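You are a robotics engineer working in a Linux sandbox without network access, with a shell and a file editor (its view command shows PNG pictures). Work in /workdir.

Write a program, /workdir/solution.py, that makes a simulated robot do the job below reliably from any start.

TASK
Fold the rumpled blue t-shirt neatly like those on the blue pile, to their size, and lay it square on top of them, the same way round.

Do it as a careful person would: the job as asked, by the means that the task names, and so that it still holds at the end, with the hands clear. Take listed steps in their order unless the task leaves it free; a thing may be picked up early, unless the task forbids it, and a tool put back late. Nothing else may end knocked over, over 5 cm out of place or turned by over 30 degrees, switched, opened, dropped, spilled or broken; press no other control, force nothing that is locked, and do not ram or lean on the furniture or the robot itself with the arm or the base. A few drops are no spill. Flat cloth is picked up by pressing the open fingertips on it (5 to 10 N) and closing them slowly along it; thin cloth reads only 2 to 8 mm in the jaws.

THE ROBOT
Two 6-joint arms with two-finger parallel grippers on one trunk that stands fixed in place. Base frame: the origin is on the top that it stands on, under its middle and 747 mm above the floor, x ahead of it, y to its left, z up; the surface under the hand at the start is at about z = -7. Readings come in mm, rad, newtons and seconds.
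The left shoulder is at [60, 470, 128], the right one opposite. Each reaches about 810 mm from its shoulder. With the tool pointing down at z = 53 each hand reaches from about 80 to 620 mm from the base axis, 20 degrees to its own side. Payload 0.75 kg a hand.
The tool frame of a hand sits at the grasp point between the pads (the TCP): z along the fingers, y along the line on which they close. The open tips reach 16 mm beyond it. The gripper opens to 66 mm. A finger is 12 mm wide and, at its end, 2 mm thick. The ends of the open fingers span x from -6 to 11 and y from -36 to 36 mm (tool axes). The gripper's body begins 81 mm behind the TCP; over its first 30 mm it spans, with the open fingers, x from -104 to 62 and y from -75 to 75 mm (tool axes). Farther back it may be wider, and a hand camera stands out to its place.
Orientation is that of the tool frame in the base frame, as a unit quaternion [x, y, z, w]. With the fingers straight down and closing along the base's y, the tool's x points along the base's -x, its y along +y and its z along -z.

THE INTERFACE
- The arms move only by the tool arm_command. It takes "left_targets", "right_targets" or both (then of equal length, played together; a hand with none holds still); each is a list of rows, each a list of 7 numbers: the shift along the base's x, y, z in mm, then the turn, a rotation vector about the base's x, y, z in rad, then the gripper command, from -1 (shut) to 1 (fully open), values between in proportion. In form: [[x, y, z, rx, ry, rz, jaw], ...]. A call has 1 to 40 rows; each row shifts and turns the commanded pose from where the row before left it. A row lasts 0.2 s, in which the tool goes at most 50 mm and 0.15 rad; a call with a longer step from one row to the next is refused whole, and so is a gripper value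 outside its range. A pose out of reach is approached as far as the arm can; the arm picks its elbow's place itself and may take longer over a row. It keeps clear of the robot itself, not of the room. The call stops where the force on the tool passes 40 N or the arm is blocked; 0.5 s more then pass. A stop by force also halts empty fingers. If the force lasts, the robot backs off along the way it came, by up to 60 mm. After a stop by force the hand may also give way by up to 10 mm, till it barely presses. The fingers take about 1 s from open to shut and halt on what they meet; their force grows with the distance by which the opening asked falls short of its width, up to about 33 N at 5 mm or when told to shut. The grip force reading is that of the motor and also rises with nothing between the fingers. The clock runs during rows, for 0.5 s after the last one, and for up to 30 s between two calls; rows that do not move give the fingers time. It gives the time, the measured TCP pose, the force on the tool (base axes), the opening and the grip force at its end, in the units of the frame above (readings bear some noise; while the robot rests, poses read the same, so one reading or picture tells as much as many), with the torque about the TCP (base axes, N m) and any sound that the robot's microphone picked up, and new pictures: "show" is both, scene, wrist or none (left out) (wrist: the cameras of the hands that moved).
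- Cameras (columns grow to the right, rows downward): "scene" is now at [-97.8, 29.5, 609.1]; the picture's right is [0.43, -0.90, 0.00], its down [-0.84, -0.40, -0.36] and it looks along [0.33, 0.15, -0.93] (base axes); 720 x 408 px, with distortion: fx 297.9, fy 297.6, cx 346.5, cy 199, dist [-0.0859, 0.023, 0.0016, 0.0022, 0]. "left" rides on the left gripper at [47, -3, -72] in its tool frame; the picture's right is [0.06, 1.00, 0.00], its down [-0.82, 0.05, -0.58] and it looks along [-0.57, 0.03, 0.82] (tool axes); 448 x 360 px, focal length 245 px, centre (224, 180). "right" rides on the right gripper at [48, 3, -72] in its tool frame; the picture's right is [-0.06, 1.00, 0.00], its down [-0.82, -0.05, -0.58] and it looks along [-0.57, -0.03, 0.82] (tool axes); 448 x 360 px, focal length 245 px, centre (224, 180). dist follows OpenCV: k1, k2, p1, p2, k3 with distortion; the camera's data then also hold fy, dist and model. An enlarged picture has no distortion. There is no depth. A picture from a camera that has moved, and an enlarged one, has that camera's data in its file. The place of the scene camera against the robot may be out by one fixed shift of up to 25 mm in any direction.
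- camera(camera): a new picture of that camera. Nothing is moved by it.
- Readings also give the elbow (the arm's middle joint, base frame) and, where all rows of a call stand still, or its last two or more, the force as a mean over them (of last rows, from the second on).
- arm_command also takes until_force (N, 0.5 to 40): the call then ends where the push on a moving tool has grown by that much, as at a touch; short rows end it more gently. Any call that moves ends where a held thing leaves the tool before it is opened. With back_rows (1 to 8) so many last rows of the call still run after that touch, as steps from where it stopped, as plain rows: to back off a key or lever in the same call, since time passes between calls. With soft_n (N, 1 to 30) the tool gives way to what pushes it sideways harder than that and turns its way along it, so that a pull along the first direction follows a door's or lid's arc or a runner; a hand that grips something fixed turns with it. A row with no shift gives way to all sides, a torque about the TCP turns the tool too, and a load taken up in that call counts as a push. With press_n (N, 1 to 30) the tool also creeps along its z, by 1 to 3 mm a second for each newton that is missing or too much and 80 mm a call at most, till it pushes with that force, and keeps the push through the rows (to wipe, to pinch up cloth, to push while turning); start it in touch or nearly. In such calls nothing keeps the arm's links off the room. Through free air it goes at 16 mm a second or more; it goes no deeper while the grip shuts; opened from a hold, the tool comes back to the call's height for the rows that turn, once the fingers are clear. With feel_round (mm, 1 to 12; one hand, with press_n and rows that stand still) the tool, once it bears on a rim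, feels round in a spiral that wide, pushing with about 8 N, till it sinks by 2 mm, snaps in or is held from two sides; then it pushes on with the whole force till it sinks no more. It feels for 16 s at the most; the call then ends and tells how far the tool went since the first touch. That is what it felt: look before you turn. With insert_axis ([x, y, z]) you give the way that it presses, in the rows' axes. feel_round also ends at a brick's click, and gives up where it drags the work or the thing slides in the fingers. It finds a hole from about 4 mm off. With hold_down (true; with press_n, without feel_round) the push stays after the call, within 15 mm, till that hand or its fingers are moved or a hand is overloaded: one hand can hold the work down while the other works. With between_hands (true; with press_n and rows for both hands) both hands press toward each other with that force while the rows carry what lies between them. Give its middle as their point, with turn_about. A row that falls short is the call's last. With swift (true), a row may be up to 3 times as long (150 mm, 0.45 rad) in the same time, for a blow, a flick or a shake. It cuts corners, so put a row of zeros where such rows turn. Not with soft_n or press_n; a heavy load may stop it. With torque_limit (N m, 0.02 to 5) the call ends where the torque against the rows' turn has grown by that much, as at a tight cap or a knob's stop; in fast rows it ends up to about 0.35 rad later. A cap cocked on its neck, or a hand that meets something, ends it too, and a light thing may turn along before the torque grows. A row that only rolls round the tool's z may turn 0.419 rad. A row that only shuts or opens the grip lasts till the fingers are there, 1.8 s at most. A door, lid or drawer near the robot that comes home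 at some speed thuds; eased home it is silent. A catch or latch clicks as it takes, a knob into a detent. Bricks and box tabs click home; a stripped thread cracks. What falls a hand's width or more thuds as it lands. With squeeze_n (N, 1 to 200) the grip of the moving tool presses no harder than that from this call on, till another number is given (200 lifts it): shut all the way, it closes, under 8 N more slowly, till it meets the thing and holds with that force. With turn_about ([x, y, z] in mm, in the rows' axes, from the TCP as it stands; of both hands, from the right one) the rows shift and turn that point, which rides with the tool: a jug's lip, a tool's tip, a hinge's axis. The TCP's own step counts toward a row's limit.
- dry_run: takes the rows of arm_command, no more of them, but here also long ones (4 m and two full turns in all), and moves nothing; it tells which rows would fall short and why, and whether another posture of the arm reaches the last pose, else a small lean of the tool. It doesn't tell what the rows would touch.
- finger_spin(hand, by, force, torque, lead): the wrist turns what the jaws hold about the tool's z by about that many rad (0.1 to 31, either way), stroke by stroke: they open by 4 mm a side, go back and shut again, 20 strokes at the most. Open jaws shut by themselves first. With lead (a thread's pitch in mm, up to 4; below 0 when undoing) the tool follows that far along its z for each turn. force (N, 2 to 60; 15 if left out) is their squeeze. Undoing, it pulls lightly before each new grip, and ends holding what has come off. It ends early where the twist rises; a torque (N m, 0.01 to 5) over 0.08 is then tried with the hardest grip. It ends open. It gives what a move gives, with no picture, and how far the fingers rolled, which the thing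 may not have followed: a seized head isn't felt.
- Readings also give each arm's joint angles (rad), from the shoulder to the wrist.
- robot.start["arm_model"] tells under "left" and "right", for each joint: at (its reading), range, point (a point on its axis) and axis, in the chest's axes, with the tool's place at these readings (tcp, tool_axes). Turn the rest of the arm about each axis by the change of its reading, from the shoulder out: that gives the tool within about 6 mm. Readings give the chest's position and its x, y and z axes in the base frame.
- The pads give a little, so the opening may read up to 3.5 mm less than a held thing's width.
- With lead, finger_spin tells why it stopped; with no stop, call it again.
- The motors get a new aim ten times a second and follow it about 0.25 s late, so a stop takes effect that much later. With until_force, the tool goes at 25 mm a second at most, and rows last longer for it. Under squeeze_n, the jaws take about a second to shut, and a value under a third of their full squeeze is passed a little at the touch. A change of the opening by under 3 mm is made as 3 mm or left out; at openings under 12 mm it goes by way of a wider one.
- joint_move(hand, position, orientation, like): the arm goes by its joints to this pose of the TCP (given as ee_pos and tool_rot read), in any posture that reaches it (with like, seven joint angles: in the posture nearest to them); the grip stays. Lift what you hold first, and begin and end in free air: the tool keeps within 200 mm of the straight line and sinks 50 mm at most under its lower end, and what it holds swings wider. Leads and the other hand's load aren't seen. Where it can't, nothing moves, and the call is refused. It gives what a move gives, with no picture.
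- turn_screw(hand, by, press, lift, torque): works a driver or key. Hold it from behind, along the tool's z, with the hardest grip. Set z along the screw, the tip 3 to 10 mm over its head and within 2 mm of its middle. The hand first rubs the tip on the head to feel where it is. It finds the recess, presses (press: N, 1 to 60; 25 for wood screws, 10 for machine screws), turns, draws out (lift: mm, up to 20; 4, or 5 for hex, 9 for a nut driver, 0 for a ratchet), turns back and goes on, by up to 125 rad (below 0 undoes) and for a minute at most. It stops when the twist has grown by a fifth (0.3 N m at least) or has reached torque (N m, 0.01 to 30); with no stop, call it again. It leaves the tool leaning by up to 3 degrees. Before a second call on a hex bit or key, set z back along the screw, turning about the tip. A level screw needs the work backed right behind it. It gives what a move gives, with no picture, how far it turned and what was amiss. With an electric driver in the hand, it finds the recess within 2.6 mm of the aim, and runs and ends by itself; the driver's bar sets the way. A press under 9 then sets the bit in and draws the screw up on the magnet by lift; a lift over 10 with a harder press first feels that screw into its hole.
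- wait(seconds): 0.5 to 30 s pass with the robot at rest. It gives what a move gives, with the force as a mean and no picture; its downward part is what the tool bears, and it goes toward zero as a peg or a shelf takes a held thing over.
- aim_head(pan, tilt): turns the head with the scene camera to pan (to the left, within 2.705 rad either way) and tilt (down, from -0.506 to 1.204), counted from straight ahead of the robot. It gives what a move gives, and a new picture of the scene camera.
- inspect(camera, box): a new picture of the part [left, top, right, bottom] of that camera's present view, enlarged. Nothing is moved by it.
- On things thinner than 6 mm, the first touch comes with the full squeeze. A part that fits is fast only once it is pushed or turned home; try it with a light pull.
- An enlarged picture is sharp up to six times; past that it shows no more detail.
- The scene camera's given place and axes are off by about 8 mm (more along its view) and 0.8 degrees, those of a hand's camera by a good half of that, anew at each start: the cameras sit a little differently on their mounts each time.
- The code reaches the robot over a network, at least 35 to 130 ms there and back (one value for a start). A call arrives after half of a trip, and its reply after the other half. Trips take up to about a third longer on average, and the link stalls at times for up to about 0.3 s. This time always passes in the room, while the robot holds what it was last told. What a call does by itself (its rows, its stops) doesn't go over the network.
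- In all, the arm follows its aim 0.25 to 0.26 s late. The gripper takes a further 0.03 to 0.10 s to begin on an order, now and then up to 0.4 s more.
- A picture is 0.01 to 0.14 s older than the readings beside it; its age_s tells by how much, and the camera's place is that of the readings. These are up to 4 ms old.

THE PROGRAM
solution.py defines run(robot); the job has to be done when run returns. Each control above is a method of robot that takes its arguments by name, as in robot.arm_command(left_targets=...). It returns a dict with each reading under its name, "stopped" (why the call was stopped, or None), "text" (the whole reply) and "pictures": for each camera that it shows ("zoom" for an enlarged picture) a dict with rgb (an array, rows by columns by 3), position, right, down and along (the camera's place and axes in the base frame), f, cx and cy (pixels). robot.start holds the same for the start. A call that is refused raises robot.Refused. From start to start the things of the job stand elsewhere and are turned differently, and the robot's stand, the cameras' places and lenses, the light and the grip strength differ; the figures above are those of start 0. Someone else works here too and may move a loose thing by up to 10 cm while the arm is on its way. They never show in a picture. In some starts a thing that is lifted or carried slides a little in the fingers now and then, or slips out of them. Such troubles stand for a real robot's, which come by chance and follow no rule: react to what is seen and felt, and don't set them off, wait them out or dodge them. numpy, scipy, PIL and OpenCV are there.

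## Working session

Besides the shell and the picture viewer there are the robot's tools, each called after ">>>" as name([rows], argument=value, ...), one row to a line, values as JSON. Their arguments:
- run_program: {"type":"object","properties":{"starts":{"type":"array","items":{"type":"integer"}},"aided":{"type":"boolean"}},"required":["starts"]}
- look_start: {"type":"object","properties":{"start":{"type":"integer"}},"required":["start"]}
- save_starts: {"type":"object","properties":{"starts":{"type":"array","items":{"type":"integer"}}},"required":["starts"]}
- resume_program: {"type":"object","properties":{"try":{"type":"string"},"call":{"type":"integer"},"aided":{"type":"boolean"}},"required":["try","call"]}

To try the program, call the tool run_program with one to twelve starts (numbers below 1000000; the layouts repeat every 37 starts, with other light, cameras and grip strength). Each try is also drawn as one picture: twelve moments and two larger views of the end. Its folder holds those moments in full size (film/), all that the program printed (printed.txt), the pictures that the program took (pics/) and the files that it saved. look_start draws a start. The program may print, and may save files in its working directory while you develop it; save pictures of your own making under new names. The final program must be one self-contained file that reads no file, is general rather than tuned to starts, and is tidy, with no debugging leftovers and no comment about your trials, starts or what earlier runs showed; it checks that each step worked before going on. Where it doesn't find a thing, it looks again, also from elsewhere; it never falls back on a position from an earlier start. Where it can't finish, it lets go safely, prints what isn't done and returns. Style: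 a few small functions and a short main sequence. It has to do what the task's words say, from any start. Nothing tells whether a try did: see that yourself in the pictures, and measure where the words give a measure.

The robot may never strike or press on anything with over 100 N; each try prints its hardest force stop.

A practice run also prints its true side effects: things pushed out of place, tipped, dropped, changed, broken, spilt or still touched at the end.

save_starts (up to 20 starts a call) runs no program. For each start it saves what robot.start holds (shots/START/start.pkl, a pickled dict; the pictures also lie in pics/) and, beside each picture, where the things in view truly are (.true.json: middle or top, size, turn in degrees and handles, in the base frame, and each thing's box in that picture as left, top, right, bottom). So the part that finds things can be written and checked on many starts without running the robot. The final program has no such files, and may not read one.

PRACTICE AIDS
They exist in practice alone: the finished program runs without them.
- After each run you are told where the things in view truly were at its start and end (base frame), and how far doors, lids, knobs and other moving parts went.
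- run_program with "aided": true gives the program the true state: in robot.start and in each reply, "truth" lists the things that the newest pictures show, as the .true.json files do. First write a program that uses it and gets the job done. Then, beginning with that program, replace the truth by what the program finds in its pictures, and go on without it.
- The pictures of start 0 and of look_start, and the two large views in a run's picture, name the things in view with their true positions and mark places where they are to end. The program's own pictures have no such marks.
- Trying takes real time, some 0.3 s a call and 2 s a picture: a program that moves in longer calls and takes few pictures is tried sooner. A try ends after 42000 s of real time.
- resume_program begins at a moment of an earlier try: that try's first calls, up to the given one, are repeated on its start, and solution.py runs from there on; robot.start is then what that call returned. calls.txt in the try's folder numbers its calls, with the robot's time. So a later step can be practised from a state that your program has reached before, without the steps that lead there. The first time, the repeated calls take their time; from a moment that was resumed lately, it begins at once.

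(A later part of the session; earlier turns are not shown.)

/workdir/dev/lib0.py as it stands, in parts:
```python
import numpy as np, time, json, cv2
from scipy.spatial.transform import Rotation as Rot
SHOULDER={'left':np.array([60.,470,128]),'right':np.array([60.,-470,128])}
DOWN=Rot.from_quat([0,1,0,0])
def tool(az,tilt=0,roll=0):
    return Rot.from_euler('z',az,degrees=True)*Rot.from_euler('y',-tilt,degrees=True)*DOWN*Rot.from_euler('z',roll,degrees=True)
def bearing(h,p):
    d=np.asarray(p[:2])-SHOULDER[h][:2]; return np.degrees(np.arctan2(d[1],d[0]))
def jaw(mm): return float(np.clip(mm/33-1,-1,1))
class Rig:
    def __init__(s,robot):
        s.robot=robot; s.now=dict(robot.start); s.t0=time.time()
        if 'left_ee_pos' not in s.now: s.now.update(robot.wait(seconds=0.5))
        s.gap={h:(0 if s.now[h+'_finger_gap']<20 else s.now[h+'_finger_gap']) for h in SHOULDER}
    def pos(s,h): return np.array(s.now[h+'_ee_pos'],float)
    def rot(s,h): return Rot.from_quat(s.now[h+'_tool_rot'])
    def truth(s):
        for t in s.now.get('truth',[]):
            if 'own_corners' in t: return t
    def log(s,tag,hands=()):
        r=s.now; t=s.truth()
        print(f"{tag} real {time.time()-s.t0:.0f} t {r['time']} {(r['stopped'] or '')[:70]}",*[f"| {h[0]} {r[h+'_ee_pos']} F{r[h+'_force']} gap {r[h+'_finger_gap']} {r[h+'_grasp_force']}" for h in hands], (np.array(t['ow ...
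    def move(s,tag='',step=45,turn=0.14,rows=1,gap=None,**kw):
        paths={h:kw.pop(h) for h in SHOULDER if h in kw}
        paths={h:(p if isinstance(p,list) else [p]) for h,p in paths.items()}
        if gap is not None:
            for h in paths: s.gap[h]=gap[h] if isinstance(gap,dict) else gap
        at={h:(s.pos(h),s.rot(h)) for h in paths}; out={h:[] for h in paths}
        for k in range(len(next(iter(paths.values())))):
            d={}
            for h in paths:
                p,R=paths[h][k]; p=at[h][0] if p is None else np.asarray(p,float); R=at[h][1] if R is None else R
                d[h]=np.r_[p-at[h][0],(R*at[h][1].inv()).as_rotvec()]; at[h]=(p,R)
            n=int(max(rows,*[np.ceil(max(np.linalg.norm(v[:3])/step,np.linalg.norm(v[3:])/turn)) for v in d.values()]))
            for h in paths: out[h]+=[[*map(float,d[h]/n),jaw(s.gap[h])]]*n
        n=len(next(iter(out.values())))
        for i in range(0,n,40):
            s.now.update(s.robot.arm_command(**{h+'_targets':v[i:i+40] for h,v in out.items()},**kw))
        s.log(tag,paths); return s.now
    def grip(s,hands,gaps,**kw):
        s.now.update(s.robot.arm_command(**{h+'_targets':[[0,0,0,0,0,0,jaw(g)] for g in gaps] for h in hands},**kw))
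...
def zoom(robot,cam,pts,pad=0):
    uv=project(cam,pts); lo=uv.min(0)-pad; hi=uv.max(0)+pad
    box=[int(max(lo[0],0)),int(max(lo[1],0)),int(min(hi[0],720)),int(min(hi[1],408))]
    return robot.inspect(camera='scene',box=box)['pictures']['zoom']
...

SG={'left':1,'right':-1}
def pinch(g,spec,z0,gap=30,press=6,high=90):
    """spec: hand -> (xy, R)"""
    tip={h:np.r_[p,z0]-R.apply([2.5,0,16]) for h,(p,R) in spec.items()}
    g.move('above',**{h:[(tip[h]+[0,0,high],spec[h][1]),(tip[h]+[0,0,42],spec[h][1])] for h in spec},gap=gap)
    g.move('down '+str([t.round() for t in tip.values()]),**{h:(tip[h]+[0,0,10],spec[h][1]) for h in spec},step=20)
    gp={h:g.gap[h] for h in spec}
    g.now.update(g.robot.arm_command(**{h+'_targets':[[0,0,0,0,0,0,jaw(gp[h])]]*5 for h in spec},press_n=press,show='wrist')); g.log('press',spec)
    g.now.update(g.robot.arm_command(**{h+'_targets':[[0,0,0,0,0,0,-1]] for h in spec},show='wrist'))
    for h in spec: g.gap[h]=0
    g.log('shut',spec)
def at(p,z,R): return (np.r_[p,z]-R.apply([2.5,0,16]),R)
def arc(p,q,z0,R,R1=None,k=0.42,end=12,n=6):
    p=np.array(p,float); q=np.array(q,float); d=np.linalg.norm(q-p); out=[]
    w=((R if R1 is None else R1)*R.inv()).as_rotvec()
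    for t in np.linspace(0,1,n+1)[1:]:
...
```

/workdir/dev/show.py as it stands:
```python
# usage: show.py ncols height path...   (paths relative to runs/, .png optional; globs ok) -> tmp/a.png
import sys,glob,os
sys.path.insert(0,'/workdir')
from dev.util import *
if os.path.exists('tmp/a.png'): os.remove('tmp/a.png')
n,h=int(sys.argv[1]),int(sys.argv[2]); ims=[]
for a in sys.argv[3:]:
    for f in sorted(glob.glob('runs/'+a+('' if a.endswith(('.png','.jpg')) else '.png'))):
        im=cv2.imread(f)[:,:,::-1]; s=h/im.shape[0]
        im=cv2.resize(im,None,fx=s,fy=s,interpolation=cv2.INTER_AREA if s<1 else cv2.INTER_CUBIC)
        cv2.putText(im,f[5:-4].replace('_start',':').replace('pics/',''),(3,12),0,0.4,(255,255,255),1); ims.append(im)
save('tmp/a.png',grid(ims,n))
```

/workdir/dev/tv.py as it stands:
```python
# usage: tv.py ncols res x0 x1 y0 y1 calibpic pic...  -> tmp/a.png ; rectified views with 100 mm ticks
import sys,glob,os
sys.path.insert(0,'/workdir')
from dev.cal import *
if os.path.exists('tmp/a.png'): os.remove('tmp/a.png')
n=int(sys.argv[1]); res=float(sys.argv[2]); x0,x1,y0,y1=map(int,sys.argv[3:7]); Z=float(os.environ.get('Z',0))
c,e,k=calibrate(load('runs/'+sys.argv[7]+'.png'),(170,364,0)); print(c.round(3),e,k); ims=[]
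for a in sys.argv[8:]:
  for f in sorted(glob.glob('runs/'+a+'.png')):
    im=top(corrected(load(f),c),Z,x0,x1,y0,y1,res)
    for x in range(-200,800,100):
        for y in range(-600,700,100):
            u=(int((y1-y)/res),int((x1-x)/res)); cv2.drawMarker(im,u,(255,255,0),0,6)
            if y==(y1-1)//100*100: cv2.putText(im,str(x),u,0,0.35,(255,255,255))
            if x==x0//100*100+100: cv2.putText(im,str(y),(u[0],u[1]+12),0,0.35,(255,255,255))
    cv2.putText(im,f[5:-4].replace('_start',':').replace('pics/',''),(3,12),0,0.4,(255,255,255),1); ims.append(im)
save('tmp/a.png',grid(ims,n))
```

View /workdir/tmp/a.png

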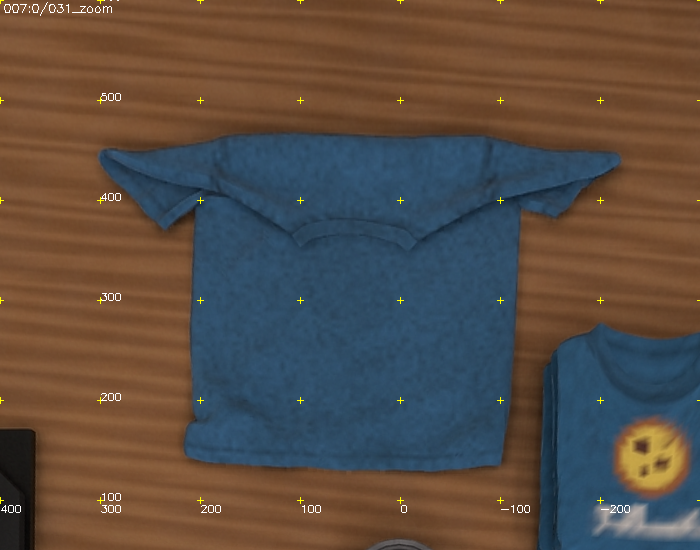

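View /workdir/tmp/starts18.png

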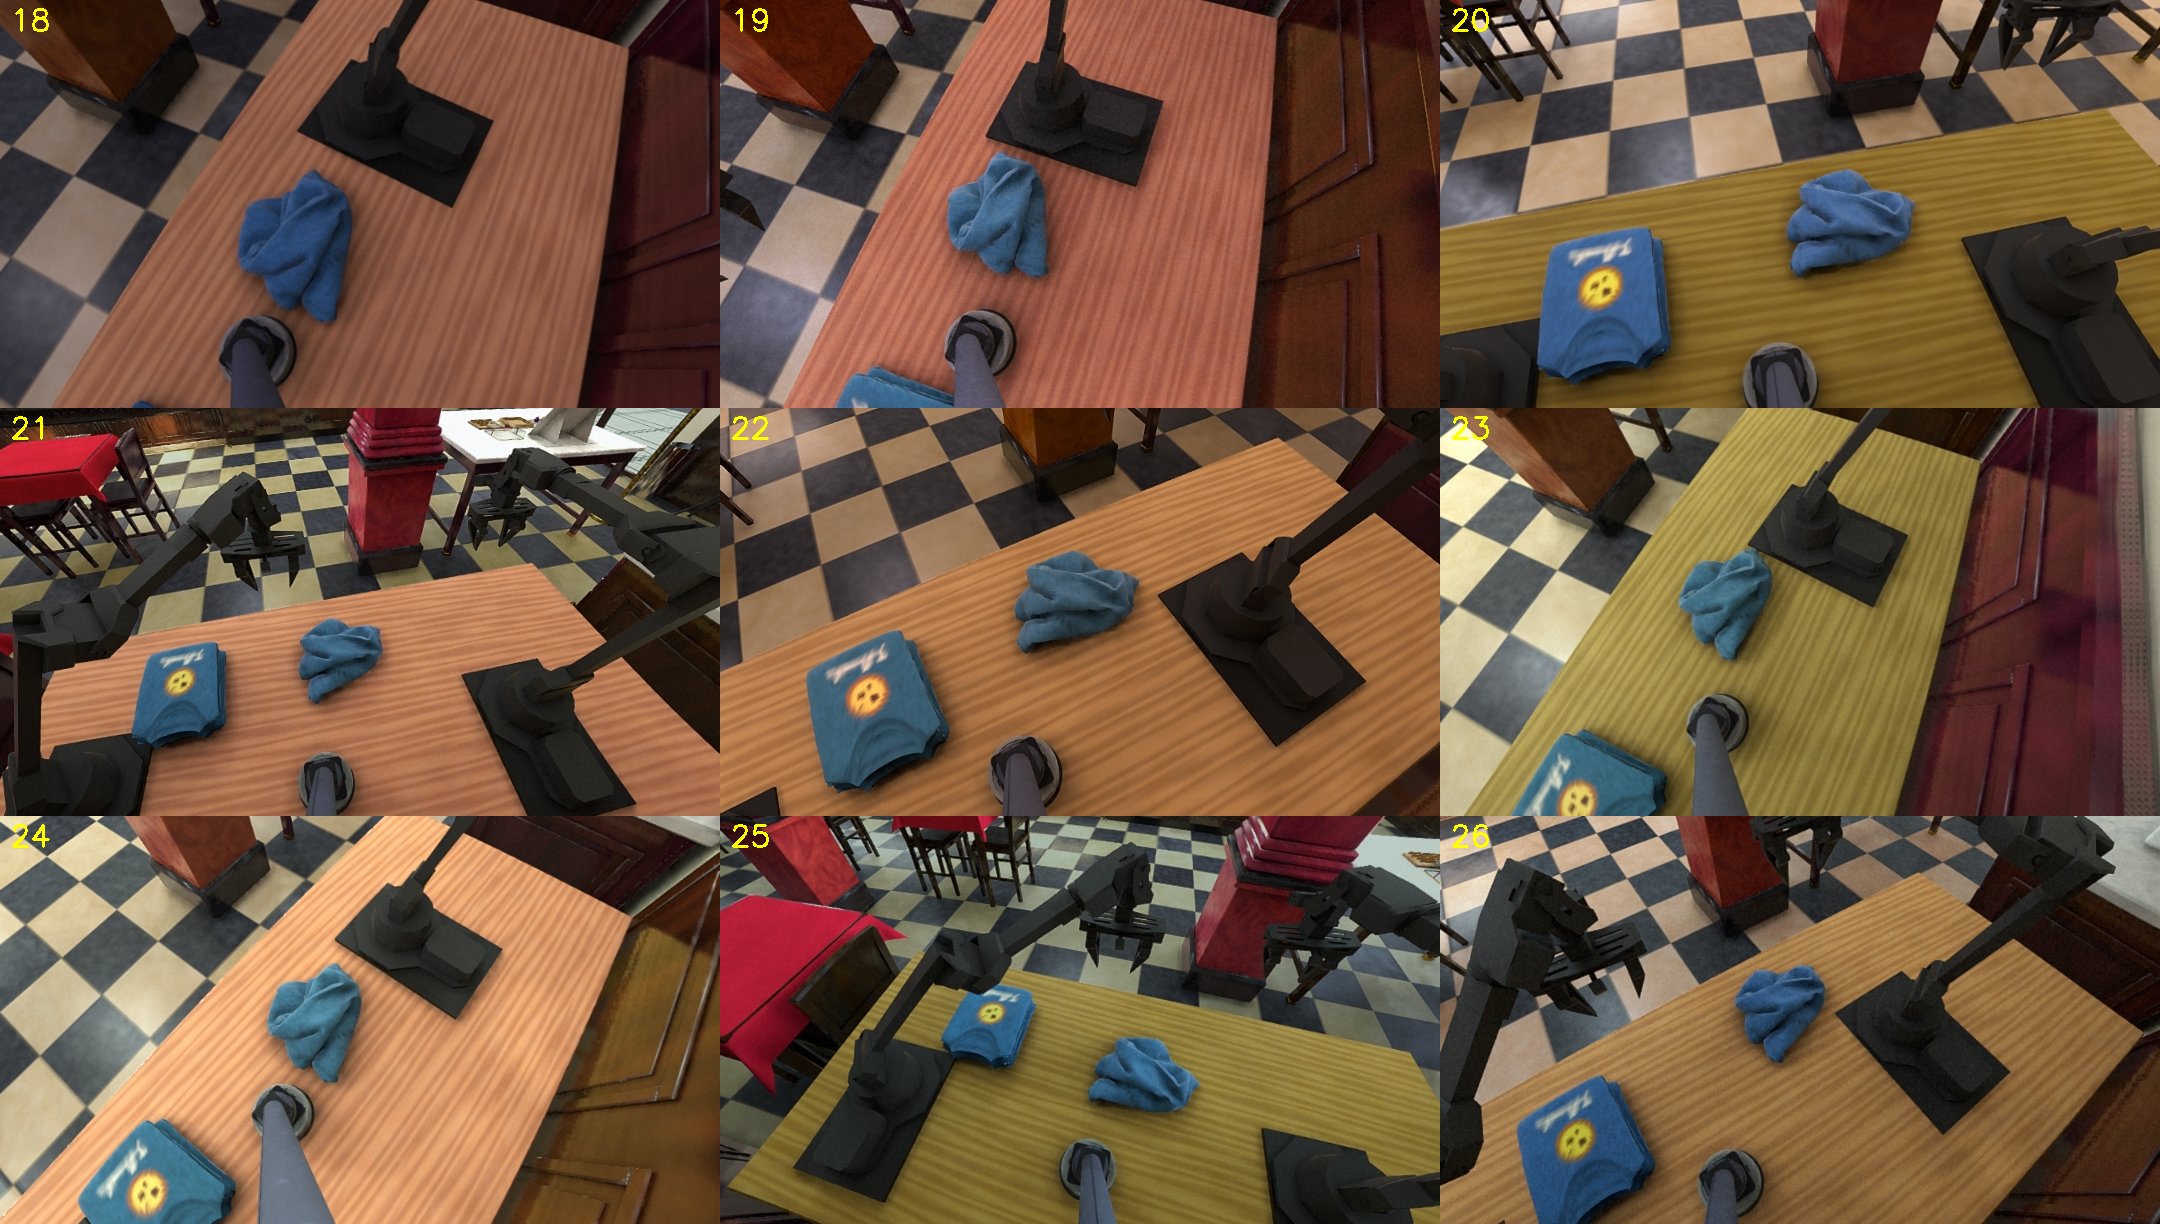

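```bash
cd /workdir
python3 - <<'E'
s=open('/workdir/dev/lib0.py').read()
vis=s[s.index('KEYS='):s.index("SG={'left'")]
head='''import numpy as np, time, json, cv2
from scipy.spatial.transform import Rotation as Rot
SHOULDER={'left':np.array([60.,470,128]),'right':np.array([60.,-470,128])}
SG={'left':1,'right':-1}
HANDS=('left','right')
DOWN=Rot.from_quat([0,1,0,0])
TIP=np.array([2.5,0,16])
def unit(deg): return np.array([np.cos(np.radians(deg)),np.sin(np.radians(deg))])
def angle(v): return float(np.degrees(np.arctan2(v[1],v[0])))
def wrap(a,period=360): return (a+period/2)%period-period/2
def bearing(h,p): return angle(np.asarray(p[:2])-SHOULDER[h][:2])
def jaw(mm): return float(np.clip(mm/33-1,-1,1))
def strain(h,tip,lean,tilts):
    t=np.radians(tilts); z=np.c_[np.outer(np.sin(t),unit(lean)),-np.cos(t)]
    w=np.asarray(tip)-216*z-SHOULDER[h]; d=np.linalg.norm(w,axis=1); r=np.hypot(w[:,0],w[:,1])
    a=np.arctan2(r,w[:,2])+np.arccos(np.clip((d*d+300**2-306**2)/(600*d),-1,1))
    fore=np.c_[w[:,:2]*(np.sin(a)/r)[:,None],np.cos(a)]
    bend=np.arccos((fore*z).sum(1)); out=w[:,:2]@unit(bearing(h,tip))
    return np.max([d-585,(bend-2.05)*200,(0.25-bend)*200,90-out],axis=0)
def pose(h,tip,az,lean=None,least=0):
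    lean=bearing(h,tip) if lean is None else lean
    tilts=np.arange(least,91.); t=tilts[np.maximum(strain(h,tip,lean,tilts),0).argmin()]
    return np.asarray(tip,float),Rot.from_rotvec(np.r_[unit(lean-90),0]*np.radians(t))*Rot.from_euler('z',az,degrees=True)*DOWN
class Rig:
    def __init__(s,robot):
        s.robot=robot; s.now=dict(robot.start); s.t0=time.time()
        if 'left_ee_pos' not in s.now: s.now.update(robot.wait(seconds=0.5))
        s.gap={h:(0 if s.now[h+'_finger_gap']<16 else s.now[h+'_finger_gap']) for h in HANDS}
    def rot(s,h): return Rot.from_quat(s.now[h+'_tool_rot'])
    def tip(s,h): return np.array(s.now[h+'_ee_pos'],float)+s.rot(h).apply(TIP)
    def truth(s):
        for t in s.now.get('truth',[]):
            if 'own_corners' in t: return t
    def log(s,tag,hands=()):
        r=s.now; t=s.truth()
        print(f"{tag} real {time.time()-s.t0:.0f} t {r['time']} {(r['stopped'] or '')[:70]}",*[f"| {h[0]} {s.tip(h).round().astype(int).tolist()} t{np.degrees(np.arccos(-s.rot(h).apply([0,0,1])[2])):.0f} F{np.round(r[h+'_force']).astype(int).tolist()} g{r[h+'_finger_gap']}" for h in hands], str(np.array(t['own_corners']+[t['neck']]).astype(int).tolist()).replace(' ','')+' %.2f %d'%(t['lies_open'],t['top_z']) if t else '',file=open('log.txt','a'))
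    def move(s,paths,tag='',step=45,gap=None,**kw):
        paths={h:(p if isinstance(p,list) else [p]) for h,p in paths.items()}
        if gap is not None: s.gap.update(dict.fromkeys(paths,gap))
        at={h:(s.tip(h),s.rot(h)) for h in paths}; out={h:[] for h in paths}
        for goals in zip(*paths.values()):
            d={h:(p-at[h][0],(R*at[h][1].inv()).as_rotvec()) for h,(p,R) in zip(paths,goals)}
            n=int(max(max(np.linalg.norm(v)/step,np.linalg.norm(w)/0.14) for v,w in d.values()))+1
            for h,(v,w) in d.items():
                for k in range(n):
                    p,R=at[h]; at[h]=(p+v/n,Rot.from_rotvec(w/n)*R)
                    out[h].append([*map(float,v/n+R.apply(TIP)-at[h][1].apply(TIP)),*map(float,w/n),jaw(s.gap[h])])
        n=len(next(iter(out.values())))
        for i in range(0,n,40):
            s.now.update(s.robot.arm_command(**{h+'_targets':v[i:i+40] for h,v in out.items()},**kw))
        miss=max(np.linalg.norm(s.tip(h)-at[h][0]) for h in paths)
        s.log(tag+(' MISS %d %s'%(miss,s.now['text'][:300].replace('\\n',' ')) if miss>25 else ' e%d'%miss),paths); return miss<25
    def grip(s,hands,gap,rows=1,**kw):
        s.gap.update(dict.fromkeys(hands,gap))
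        s.now.update(s.robot.arm_command(**{h+'_targets':[[0,0,0,0,0,0,jaw(gap)]]*rows for h in hands},**kw))
        s.log('grip',hands)
    def head(s,pan,tilt):
        s.now.update(s.robot.aim_head(pan=pan,tilt=tilt)); s.log('head'); return s.now['pictures']['scene']
'''
tail='''
def pinch(g,spec,z0,gap=30,press=6,high=90):
    """spec: hand -> (xy, az)"""
    P=lambda h,z:pose(h,[*spec[h][0],z0+z],spec[h][1],spec[h][1])
    g.move({h:[P(h,high),P(h,42)] for h in spec},'above',gap=gap)
    g.move({h:P(h,10) for h in spec},'down',step=20)
    g.grip(spec,gap,5,press_n=press)
    g.grip(spec,0)
def park(g,hands=HANDS,up=60,**kw):
    g.move({h:[(g.tip(h)+[0,0,up*.5]-g.rot(h).apply([0,0,up*.5]),g.rot(h)),pose(h,[330,SG[h]*480,240],-SG[h]*45)] for h in hands},'park',**kw)
def look(g,box=[[20,-420,0],[20,450,0],[560,0,0]]):
    cam=g.robot.camera(camera='scene')['pictures']['scene']
    return zoom(g.robot,cam,box)
'''
open('/workdir/dev/lib1.py','w').write(head+vis+tail)
E
cat > dev/e9.py <<'E'
def run(robot):
    g=Rig(robot); z0=-7
    pinch(g,{'left':([438,284],10),'right':([147,200],90)},z0,high=120)
    yh=-60
    def both(x,z,dz=60,dx=0): return {'left':pose('left',[x-dx,yh+318,z0+z],-90+180),'right':pose('right',[x,yh,z0+z-dz],110)}
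    def path(*a): return {h:[q[h] for q in a] for h in HANDS}
    g.move(path({'left':pose('left',[440,240,150],30),'right':pose('right',[190,90,130],100)},{'left':pose('left',[440,240,330],70),'right':pose('right',[340,-30,290],110)},both(430,505)),'lift',step=40)
    g.head(0.15,0.7); robot.inspect(camera='scene',box=[120,0,600,300])
    g.move(path(both(420,480),both(250,330,80),both(70,160,95,25)),'lay',step=30)
    g.head(0,1.15); look(g)
E
cat dev/lib1.py dev/e9.py > solution.py; python3 - <<'E'
exec(open('/workdir/dev/lib1.py').read())
for h,p in [('left',[430,258,498]),('right',[430,-60,438]),('right',[147,200,0]),('left',[45,258,153]),('right',[70,-60,58])]:
    t,R=pose(h,p,0); print(h,p,R.apply([0,0,1]).round(2))
E
```

```text
left [430, 258, 498] [ 0.63 -0.36 -0.68]
right [430, -60, 438] [ 0.53  0.59 -0.62]
right [147, 200, 0] [ 0.06  0.43 -0.9 ]
left [45, 258, 153] [ 0.  0. -1.]
right [70, -60, 58] [ 0.  0. -1.]
```

```bash
cd /workdir && sed -i "s/(\[438,284\],10)/([438,284],-170)/; s/-90+180/-90/; s/\[440,240,150\],30/[440,240,150],-150/; s/\[440,240,330\],70/[440,240,330],-110/" dev/e9.py && cat dev/lib1.py dev/e9.py > solution.py
```

```text
(no output)
```

>>> resume_program(try="007_start0", call=24, aided=true)

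```text
start 0: the program ran to its end; ended at 70 s after 11 calls; force stops 0; side effects: shop shirt is still touched; picture: runs/011_start0/film.png
truly, at the start (base frame, mm): rumpled blue t-shirt middle [189.0, 171.0, 18.0], its own corners (two of the hem, then the upper outer ends) [[205.0, 160.0, -6.0], [186.0, 224.0, -6.0], [173.0, 264.0, -2.0], [236.0, 83.0, -6.0]], the middle of its top edge [217.0, 282.0, -6.0], 24% lying open; folded blue t-shirt middle [135.0, -229.0, 45.0], turned -93.0 degrees; folded blue t-shirt middle [148.0, -231.0, 23.0], turned -92.0 degrees; folded blue t-shirt middle [139.0, -227.0, 3.0], turned -94.0 degrees
truly, at the end (base frame, mm): rumpled blue t-shirt middle [179.0, 122.0, 33.0], its own corners (two of the hem, then the upper outer ends) [[64.0, -57.0, 78.0], [203.0, -80.0, -6.0], [428.0, 186.0, -1.0], [45.0, 276.0, 171.0]], the middle of its top edge [185.0, 287.0, -6.0], 69% lying open; folded blue t-shirt middle [135.0, -229.0, 45.0], turned -93.0 degrees; folded blue t-shirt middle [148.0, -231.0, 23.0], turned -92.0 degrees; folded blue t-shirt middle [139.0, -227.0, 3.0], turned -94.0 degrees
```

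```bash
cd /workdir && cat runs/011_start0/log.txt; ls runs/011_start0/pics; python3 dev/show.py 2 400 '011_start0/pics/*zoom'
```

```text
above e12 real 3 t 53.6  | l [436, 290, 46] t2 F[1, 0, 4] g30.3 | r [146, 198, 37] t29 F[0, -8, 2] g29.6 [[143,212,-6],[140,-91,-5],[419,-205,7],[436,288,4],[361,44,-1]] 0.76 17
down e2 real 7 t 54.9  | l [438, 284, 3] t0 F[1, 0, 4] g30.3 | r [146, 198, 3] t27 F[0, -3, 3] g29.6 [[142,212,-6],[140,-91,-5],[419,-206,7],[438,289,0],[361,44,-1]] 0.76 17
grip real 18 t 56.5  | l [439, 282, -5] t1 F[-1, 1, 12] g30.0 | r [147, 207, -3] t28 F[-2, -22, 7] g29.6 [[141,221,-6],[140,-90,-6],[419,-205,6],[439,287,0],[361,44,-1]] 0.75 17
grip real 31 t 57.8  | l [438, 279, -5] t1 F[-7, 2, 11] g2.6 | r [148, 208, -3] t28 F[0, -5, 7] g2.2 [[148,221,-1],[133,-87,-6],[417,-194,7],[442,284,-2],[358,55,-1]] 0.74 17
lift MISS 29 time: 62.1 left_ee_pos: [429.7, 257.7, 486.6] left_tool_rot: [0.656, 0.656, 0.092, 0.361] left_force: [8.0, -3.5, 6.2] left_wrist_torque: [0.14, 0.3, -0.1] left_finger_gap: 2.2 left_grasp_force: 32.8 left_joint angles: [0.515, 0.031, 0.0, 0.787, 0.014, 1.56, -1.051] left_elbow: [120.1, 436.0, 425.9] real 63 t 62.1  | l [440, 254, 474] t44 F[8, -4, 6] g2.2 | r [433, -49, 411] t48 F[6, 7, 4] g1.9 [[433,-35,405],[423,-99,120],[492,189,-6],[441,260,468],[510,205,229]] 0.17 477
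head real 74 t 63.6  [[433,-35,405],[404,-95,120],[487,191,-5],[440,261,471],[505,194,233]] 0.17 480
lay MISS 27 time: 68.2 left_ee_pos: [38.7, 261.1, 185.4] left_tool_rot: [0.706, 0.707, 0.014, 0.014] left_force: [-0.2, -6.4, 3.1] left_wrist_torque: [0.21, 0.02, 0.0] left_finger_gap: 2.2 left_grasp_force: 32.8 left_joint angles: [1.707, -0.483, 0.0, 2.176, -0.038, 1.456, 0.143] left_elbow: [71.8, 556.2, 420.9 real 102 t 68.2  | l [39, 264, 169] t2 F[0, -6, 3] g2.2 | r [67, -69, 84] t3 F[-1, 4, 4] g1.9 [[64,-57,79],[203,-80,-6],[428,186,-1],[46,276,172],[185,287,-6]] 0.69 180
head real 110 t 69.6  [[64,-57,78],[203,-80,-6],[428,186,-1],[45,276,171],[185,287,-6]] 0.69 179
035_scene.json
035_scene.png
043_scene.json
043_scene.png
044_zoom.json
044_zoom.png
046_scene.json
046_scene.png
047_scene.json
047_scene.png
048_zoom.json
048_zoom.png
```

View /workdir/tmp/a.png

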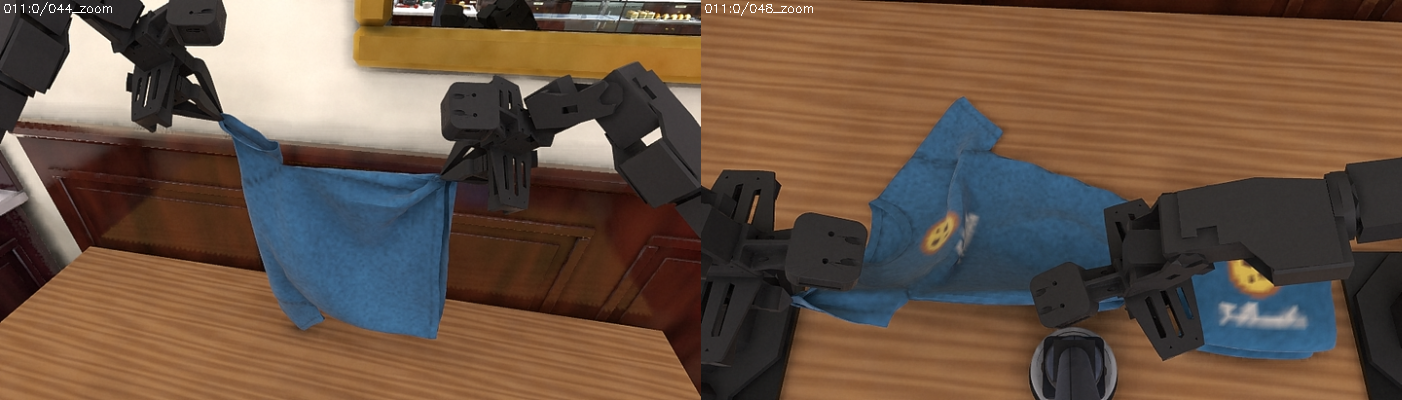

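```bash
cd /workdir && sed -i "s/' MISS %d %s'%(miss,s.now\['text'\]\[:300\].replace('\\\\n',' ')) if miss>25/' MISS %d %s'%(miss,s.now['text'][-200:].replace('\\\\n',' ')) if miss>40/; s/return miss<25/return miss<40/" dev/lib1.py && grep -n MISS dev/lib1.py; tail -4 runs/011_start0/calls.txt; cat > dev/e10.py <<'E'
def run(robot):
    g=Rig(robot); z0=-7
    g.move({'left':[pose('left',[0,258,90],-90),pose('left',[0,258,20],-90)],'right':[pose('right',[60,-70,40],90,90,30),pose('right',[60,-70,15],90,90,30)]},'low',step=30)
    g.grip(HANDS,30); park(g,up=100); look(g)
E
cat dev/lib1.py dev/e10.py > solution.py
```

```text
52:        s.log(tag+(' MISS %d %s'%(miss,s.now['text'][-200:].replace('\n',' ')) if miss>40 else ' e%d'%miss),paths); return miss<40
32 68.2 s arm_command
33 69.6 s aim_head
34 69.8 s camera
35 69.9 s inspect
```

>>> resume_program(try="011_start0", call=33, aided=true)

```text
start 0: the program ran to its end; ended at 78 s after 5 calls; force stops 0; side effects: shop shirt is still touched; picture: runs/012_start0/film.png
truly, at the start (base frame, mm): rumpled blue t-shirt middle [189.0, 171.0, 18.0], its own corners (two of the hem, then the upper outer ends) [[205.0, 160.0, -6.0], [186.0, 224.0, -6.0], [173.0, 264.0, -2.0], [236.0, 83.0, -6.0]], the middle of its top edge [217.0, 282.0, -6.0], 24% lying open; folded blue t-shirt middle [135.0, -229.0, 45.0], turned -93.0 degrees; folded blue t-shirt middle [148.0, -231.0, 23.0], turned -92.0 degrees; folded blue t-shirt middle [139.0, -227.0, 3.0], turned -94.0 degrees
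truly, at the end (base frame, mm): rumpled blue t-shirt middle [168.0, 119.0, 0.0], its own corners (two of the hem, then the upper outer ends) [[26.0, -76.0, 13.0], [203.0, -80.0, -6.0], [425.0, 186.0, 1.0], [-15.0, 260.0, -3.0]], the middle of its top edge [186.0, 290.0, -6.0], 79% lying open; folded blue t-shirt middle [135.0, -230.0, 45.0], turned -93.0 degrees; folded blue t-shirt middle [148.0, -232.0, 23.0], turned -91.0 degrees; folded blue t-shirt middle [140.0, -228.0, 3.0], turned -94.0 degrees
```

```bash
cd /workdir && cat runs/012_start0/log.txt; Z=-4 python3 dev/tv.py 1 1 -60 500 -200 400 007_start0/pics/030_scene '012_start0/pics/*zoom'
```

```text
low e11 real 14 t 71.9  | l [-2, 257, 21] t1 F[1, 0, 6] g2.2 | r [58, -66, 25] t47 F[0, -3, 25] g1.9 [[60,-53,32],[203,-80,-6],[425,186,1],[6,268,24],[186,289,-6]] 0.77 32
grip real 29 t 74.0  | l [-3, 257, 20] t1 F[1, 0, 0] g30.3 | r [59, -65, 27] t48 F[1, -1, 7] g30.0 [[39,-58,33],[203,-80,-6],[425,186,1],[-15,261,-3],[186,290,-6]] 0.78 33
park e18 real 46 t 77.6  | l [325, 479, 236] t1 F[-6, -1, -6] g30.3 | r [323, -481, 223] t2 F[-7, 0, -6] g30.0 [[26,-76,13],[203,-80,-6],[425,186,1],[-15,260,-3],[186,290,-6]] 0.79 29
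[ 2.3440e+00  1.5264e+01  9.6560e+00  2.1000e-02 -4.0000e-03  6.0000e-03] 0.07524865816816373 159
```

View /workdir/tmp/a.png

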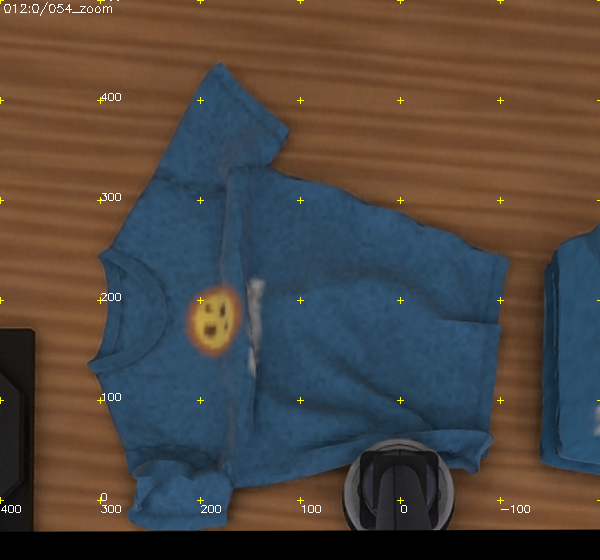

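```bash
cd /workdir && python3 - <<'E'
exec(open('/workdir/dev/lib1.py').read())
print(pose('right',[60,-70,15],90,90,30)[1].apply([0,0,1]), strain('right',[60,-70,15],90,np.arange(0,91.,10)).round())
E
ls runs/012_start0/film; python3 dev/show.py 3 300 '012_start0/film/0[2-7]*.*g'
```

```text
[ 0.          0.7193398  -0.69465837] [-148. -100.  -50.    4.   37.  -27.  -98. -107.  -97.  -53.]
00_45s.png
01_54s.png
02_54s.png
03_62s.png
04_68s.png
05_68s.png
06_70s.png
07_70s.png
08_78s.png
09_78s.png
10_78s.png
11_78s.pngTraceback (most recent call last):
  File "/workdir/dev/show.py", line 12, in <module>
    save('tmp/a.png',grid(ims,n))
                     ~~~~^^^^^^^
  File "/workdir/dev/util.py", line 22, in grid
    h=max(i.shape[0] for i in ims); w=max(i.shape[1] for i in ims)
ValueError: max() iterable argument is empty
```

```bash
cd /workdir && ls runs/011_start0/film; python3 dev/show.py 2 400 '011_start0/pics/043_scene' '012_start0/film/05*.png'
```

```text
00_45s.png
01_48s.png
02_48s.png
03_54s.png
04_62s.png
05_62s.png
06_64s.png
07_64s.png
08_70s.png
09_70s.png
10_70s.png
11_70s.png
```

View /workdir/tmp/a.png

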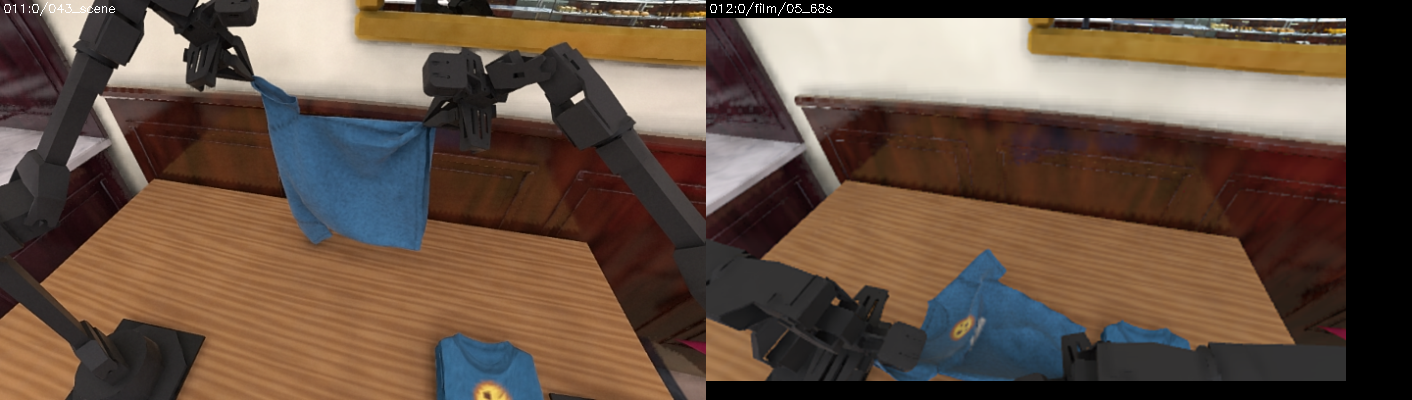

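```bash
cd /workdir && tail -4 runs/012_start0/calls.txt; cat >> dev/lib1.py <<'E'
def path(*a): return {h:[q[h] for q in a] for h in a[0]}
E
cat > dev/e11.py <<'E'
def run(robot):
    g=Rig(robot); z0=-7
    pinch(g,{'left':([285,256],-90),'right':([185,-86],90)},z0,high=120)
    yh=-75
    def both(x,z,w=392): return {'left':pose('left',[x,yh+w,z0+z],-90),'right':pose('right',[x,yh,z0+z],90)}
    g.move(path({'left':pose('left',[260,280,120],-90),'right':pose('right',[200,-80,120],90)},both(260,300,385),both(430,410)),'lift',step=40)
    g.head(0.15,0.7); robot.inspect(camera='scene',box=[120,30,600,330])
    g.move(path(both(440,360),both(400,310),both(170,80),both(90,25),both(80,10)),'lay',step=30)
    g.head(0,1.15); look(g)
    g.grip(HANDS,24); park(g,up=100); look(g)
E
cat dev/lib1.py dev/e11.py > solution.py
```

```text
35 74.0 s arm_command
36 77.6 s arm_command
37 77.8 s camera
38 77.9 s inspect
```

>>> resume_program(try="012_start0", call=36, aided=true)

```text
start 0: the program ran to its end; ended at 103 s after 15 calls; force stops 0; side effects: none; picture: runs/013_start0/film.png
truly, at the start (base frame, mm): rumpled blue t-shirt middle [189.0, 171.0, 18.0], its own corners (two of the hem, then the upper outer ends) [[205.0, 160.0, -6.0], [186.0, 224.0, -6.0], [173.0, 264.0, -2.0], [236.0, 83.0, -6.0]], the middle of its top edge [217.0, 282.0, -6.0], 24% lying open; folded blue t-shirt middle [135.0, -229.0, 45.0], turned -93.0 degrees; folded blue t-shirt middle [148.0, -231.0, 23.0], turned -92.0 degrees; folded blue t-shirt middle [139.0, -227.0, 3.0], turned -94.0 degrees
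truly, at the end (base frame, mm): rumpled blue t-shirt middle [270.0, 299.0, 10.0], its own corners (two of the hem, then the upper outer ends) [[175.0, 214.0, -6.0], [374.0, 178.0, -6.0], [210.0, 386.0, -3.0], [416.0, 356.0, 5.0]], the middle of its top edge [177.0, 364.0, -6.0], 36% lying open; folded blue t-shirt middle [135.0, -230.0, 45.0], turned -93.0 degrees; folded blue t-shirt middle [148.0, -232.0, 23.0], turned -91.0 degrees; folded blue t-shirt middle [140.0, -228.0, 3.0], turned -94.0 degrees
```

```bash
cd /workdir && cat runs/013_start0/log.txt; python3 dev/show.py 2 400 '013_start0/pics/*zoom'
```

```text
above e10 real 11 t 80.7  | l [290, 257, 40] t0 F[1, 1, 5] g30.3 | r [192, -91, 41] t0 F[2, 3, 4] g30.0 [[26,-76,13],[203,-80,-6],[425,186,1],[-15,260,-3],[186,290,-6]] 0.79 29
down e3 real 16 t 81.7  | l [286, 259, 2] t0 F[1, 0, 4] g30.3 | r [186, -87, 1] t0 F[2, 1, 4] g30.0 [[26,-76,13],[203,-80,-6],[425,186,1],[-15,260,-3],[186,290,-6]] 0.79 29
grip real 23 t 83.4  | l [286, 259, -7] t1 F[-2, 4, 16] g30.7 | r [186, -84, -6] t1 F[1, 0, 15] g30.0 [[26,-76,13],[204,-78,-7],[425,186,1],[-15,260,-3],[186,289,-6]] 0.79 29
grip real 35 t 85.0  | l [284, 257, -7] t1 F[-6, 2, 21] g1.9 | r [187, -84, -6] t1 F[2, 2, 16] g0.0 [[26,-76,13],[189,-78,-7],[423,194,0],[-23,261,-3],[198,290,-6]] 0.78 26
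lift MISS 406  chest axes: [[1.0, 0.0, 0.0], [0.0, 1.0, 0.0], [0.0, 0.0, 1.0]] head pan, tilt: [-0.002, 1.148] stopped in row 4 (right hand): the held thing left the tool; the commanded pose is now the measured one real 46 t 86.9 stopped in row 4 (right hand): the held thing left the tool; the comma | l [262, 281, 81] t2 F[0, 2, -2] g1.9 | r [194, -89, 72] t3 F[2, 1, 0] g0.0 [[26,-76,13],[200,-81,-6],[360,242,-3],[-23,261,-3],[195,299,10]] 0.75 90
head real 53 t 88.3  [[26,-76,13],[200,-81,-6],[360,242,-3],[-23,261,-3],[195,299,10]] 0.75 90
lay e9 real 90 t 95.5  | l [82, 319, 9] t1 F[1, 0, 6] g1.9 | r [83, -70, 11] t1 F[0, 3, 4] g0.0 [[176,214,-6],[374,178,-6],[207,385,-3],[415,356,6],[173,363,-6]] 0.35 48
head real 100 t 97.0  [[175,214,-6],[374,178,-6],[207,385,-3],[415,356,6],[173,363,-6]] 0.35 48
grip real 113 t 99.0  | l [82, 318, 8] t1 F[1, -1, 2] g23.7 | r [83, -70, 10] t1 F[0, -5, -1] g24.1 [[175,214,-6],[374,178,-6],[210,386,-2],[416,356,5],[177,364,-6]] 0.36 46
park e8 real 120 t 102.8  | l [326, 475, 235] t0 F[-6, 0, -5] g23.7 | r [325, -479, 236] t0 F[-7, 0, -6] g24.1 [[175,214,-6],[374,178,-6],[210,386,-3],[416,356,5],[177,364,-6]] 0.36 46
```

View /workdir/tmp/a.png

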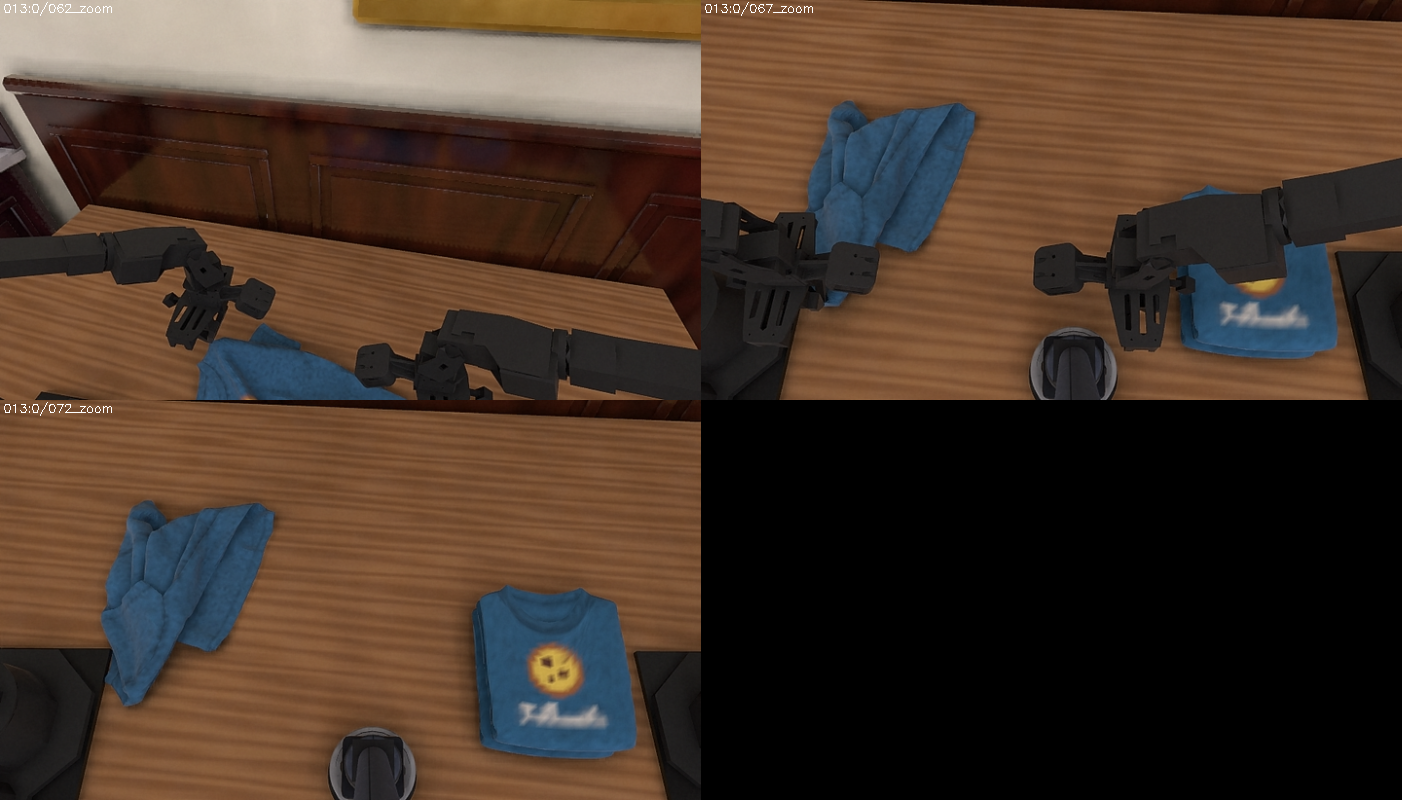

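```bash
cd /workdir && cat > dev/e12.py <<'E'
def run(robot):
    g=Rig(robot); z0=-7
    T=[((150,150),(148,-40),30,6),((150,110),(148,-72),20,6),((200,180),(200,-20),14,6),((260,180),(260,-20),20,6),((310,170),(310,-60),20,3),((400,135),(400,-45),14,1),((445,150),(445,-50),20,6),((230,120),(230,-80),30,3)]
    for i,(a,b,gap,press) in enumerate(T):
        spec={'left':(a,-90),'right':(b,90)}
        P=lambda h,z:pose(h,[*spec[h][0],z0+z],spec[h][1],spec[h][1],15)
        print('--',a,b,gap,press,file=open('log.txt','a'))
        g.move({h:([P(h,120)] if i==0 else [(g.tip(h)+[0,0,40],g.rot(h)),P(h,60)])+[P(h,35)] for h in spec},'above',gap=gap,show='wrist' if i==0 else 'none')
        g.move({h:P(h,10 if i not in(5,6) else 18) for h in spec},'down',step=20)
        g.grip(spec,gap,4,press_n=press,show='wrist' if i in(0,1,5) else 'none')
        g.grip(spec,0)
        g.move({h:P(h,45) for h in spec},'LIFT',step=20,show='wrist' if i in(0,5,6) else 'none')
        g.move({h:P(h,10) for h in spec},'back',gap=gap)
    park(g); look(g)
E
cat dev/lib1.py dev/e12.py > solution.py
```

```text
(no output)
```

>>> resume_program(try="007_start0", call=24, aided=true)

```text
start 0: the program ran to its end; ended at 142 s after 51 calls; force stops 0; side effects: none; picture: runs/014_start0/film.png
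truly, at the start (base frame, mm): rumpled blue t-shirt middle [189.0, 171.0, 18.0], its own corners (two of the hem, then the upper outer ends) [[205.0, 160.0, -6.0], [186.0, 224.0, -6.0], [173.0, 264.0, -2.0], [236.0, 83.0, -6.0]], the middle of its top edge [217.0, 282.0, -6.0], 24% lying open; folded blue t-shirt middle [135.0, -229.0, 45.0], turned -93.0 degrees; folded blue t-shirt middle [148.0, -231.0, 23.0], turned -92.0 degrees; folded blue t-shirt middle [139.0, -227.0, 3.0], turned -94.0 degrees
truly, at the end (base frame, mm): rumpled blue t-shirt middle [309.0, 51.0, -2.0], its own corners (two of the hem, then the upper outer ends) [[111.0, 206.0, -6.0], [113.0, -93.0, -6.0], [398.0, -196.0, 7.0], [400.0, 296.0, 4.0]], the middle of its top edge [331.0, 50.0, -1.0], 73% lying open; folded blue t-shirt middle [135.0, -229.0, 45.0], turned -93.0 degrees; folded blue t-shirt middle [148.0, -231.0, 23.0], turned -92.0 degrees; folded blue t-shirt middle [139.0, -227.0, 3.0], turned -94.0 degrees
```

```bash
cd /workdir && grep -E '^(--|grip|LIFT)' runs/014_start0/log.txt | sed 's/\[\[.*\]\]//; s/real [0-9]* //' | cut -c1-200; python3 dev/show.py 5 230 '014_start0/pics/*[tm]'
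```

```text
-- (150, 150) (148, -40) 30 6
grip t 54.1  | l [148, 146, -3] t15 F[0, 4, 15] g30.0 | r [148, -38, -4] t15 F[0, -4, 12] g29.6  0.75 17
grip t 59.8  | l [148, 145, -3] t16 F[0, 0, 13] g4.1 | r [148, -37, -4] t16 F[0, -3, 11] g4.4  0.72 17
LIFT e25 t 61.0  | l [145, 158, 21] t13 F[0, -3, -7] g3.7 | r [145, -49, 14] t12 F[-1, 0, -6] g4.1  0.72 33
-- (150, 110) (148, -72) 20 6
grip t 66.2  | l [152, 104, -2] t16 F[-1, 4, 10] g20.0 | r [152, -70, 0] t16 F[0, 0, 5] g20.0  0.76 16
grip t 71.8  | l [153, 103, -2] t16 F[0, 5, 10] g2.6 | r [152, -70, -2] t16 F[0, -2, 2] g0.0  0.73 16
LIFT e20 t 73.1  | l [148, 118, 19] t13 F[-1, -1, -8] g2.2 | r [147, -79, 22] t13 F[0, -2, -7] g0.0  0.73 26
-- (200, 180) (200, -20) 14 6
grip t 78.5  | l [202, 177, -3] t15 F[1, 2, 9] g14.4 | r [203, -15, -4] t16 F[-3, -10, 9] g14.1  0.73 16
grip t 84.1  | l [202, 176, -3] t15 F[1, 0, 8] g0.0 | r [202, -14, -4] t16 F[-3, -8, 8] g0.0  0.73 16
LIFT e23 t 85.3  | l [196, 188, 22] t13 F[0, -1, -7] g0.0 | r [198, -24, 15] t12 F[0, -1, -7] g0.0  0.74 16
-- (260, 180) (260, -20) 20 6
grip t 90.2  | l [261, 177, -3] t16 F[-1, 2, 12] g20.0 | r [263, -16, -3] t15 F[-2, -5, 8] g20.0  0.74 16
grip t 95.8  | l [262, 176, -3] t16 F[-2, 4, 10] g1.9 | r [263, -15, -4] t15 F[-4, -8, 9] g0.0  0.73 16
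LIFT e27 t 97.6 stopped in row 3 (left hand): the held thing left the tool; the comman | l [254, 186, 20] t13 F[1, -2, 2] g0.0 | r [256, -24, 11] t13 F[1, 2, 2] g0.0  0.72 16
-- (310, 170) (310, -60) 20 3
grip t 102.4  | l [312, 169, -2] t15 F[0, 0, 5] g20.0 | r [311, -59, 2] t15 F[0, 0, 4] g20.0  0.72 16
grip t 108.1  | l [311, 168, -3] t16 F[0, -1, 5] g0.0 | r [311, -58, 1] t15 F[-1, 0, 3] g0.0  0.72 16
LIFT e22 t 109.3  | l [306, 175, 22] t13 F[1, -1, -7] g0.0 | r [306, -67, 17] t13 F[-1, -2, -8] g0.0  0.73 16
-- (400, 135) (400, -45) 14 1
grip t 114.8  | l [403, 135, 8] t15 F[-5, 4, 3] g14.1 | r [401, -44, 10] t15 F[1, -1, 4] g14.1  0.73 15
grip t 120.5  | l [404, 135, 7] t15 F[-4, 5, 2] g0.7 | r [401, -44, 10] t15 F[0, -1, 3] g0.0  0.73 16
LIFT e24 t 121.6  | l [397, 138, 17] t14 F[0, -1, -6] g0.7 | r [396, -50, 15] t13 F[-2, -1, -6] g0.0  0.73 16
-- (445, 150) (445, -50) 20 6
grip t 126.9  | l [446, 149, -3] t15 F[0, 0, 3] g20.0 | r [445, -50, -1] t15 F[-2, -2, 3] g20.0  0.73 16
grip t 128.0  | l [445, 149, -5] t15 F[-4, 2, 1] g0.0 | r [445, -50, -2] t15 F[-3, -4, 3] g0.0  0.73 16
LIFT e28 t 129.2  | l [441, 152, 15] t14 F[-1, -1, -6] g0.0 | r [441, -52, 10] t13 F[0, -1, -7] g0.0  0.73 16
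-- (230, 120) (230, -80) 30 3
grip t 135.4  | l [231, 118, 4] t16 F[0, -1, 5] g30.0 | r [229, -79, 4] t16 F[1, 3, 5] g30.0  0.73 16
grip t 136.6  | l [231, 118, 3] t16 F[-1, 3, 2] g0.0 | r [228, -79, 4] t16 F[1, 2, 4] g0.0  0.73 16
LIFT e20 t 137.7  | l [226, 124, 23] t13 F[0, 0, -6] g0.0 | r [225, -86, 19] t13 F[-1, 0, -7] g0.0  0.73 16
```

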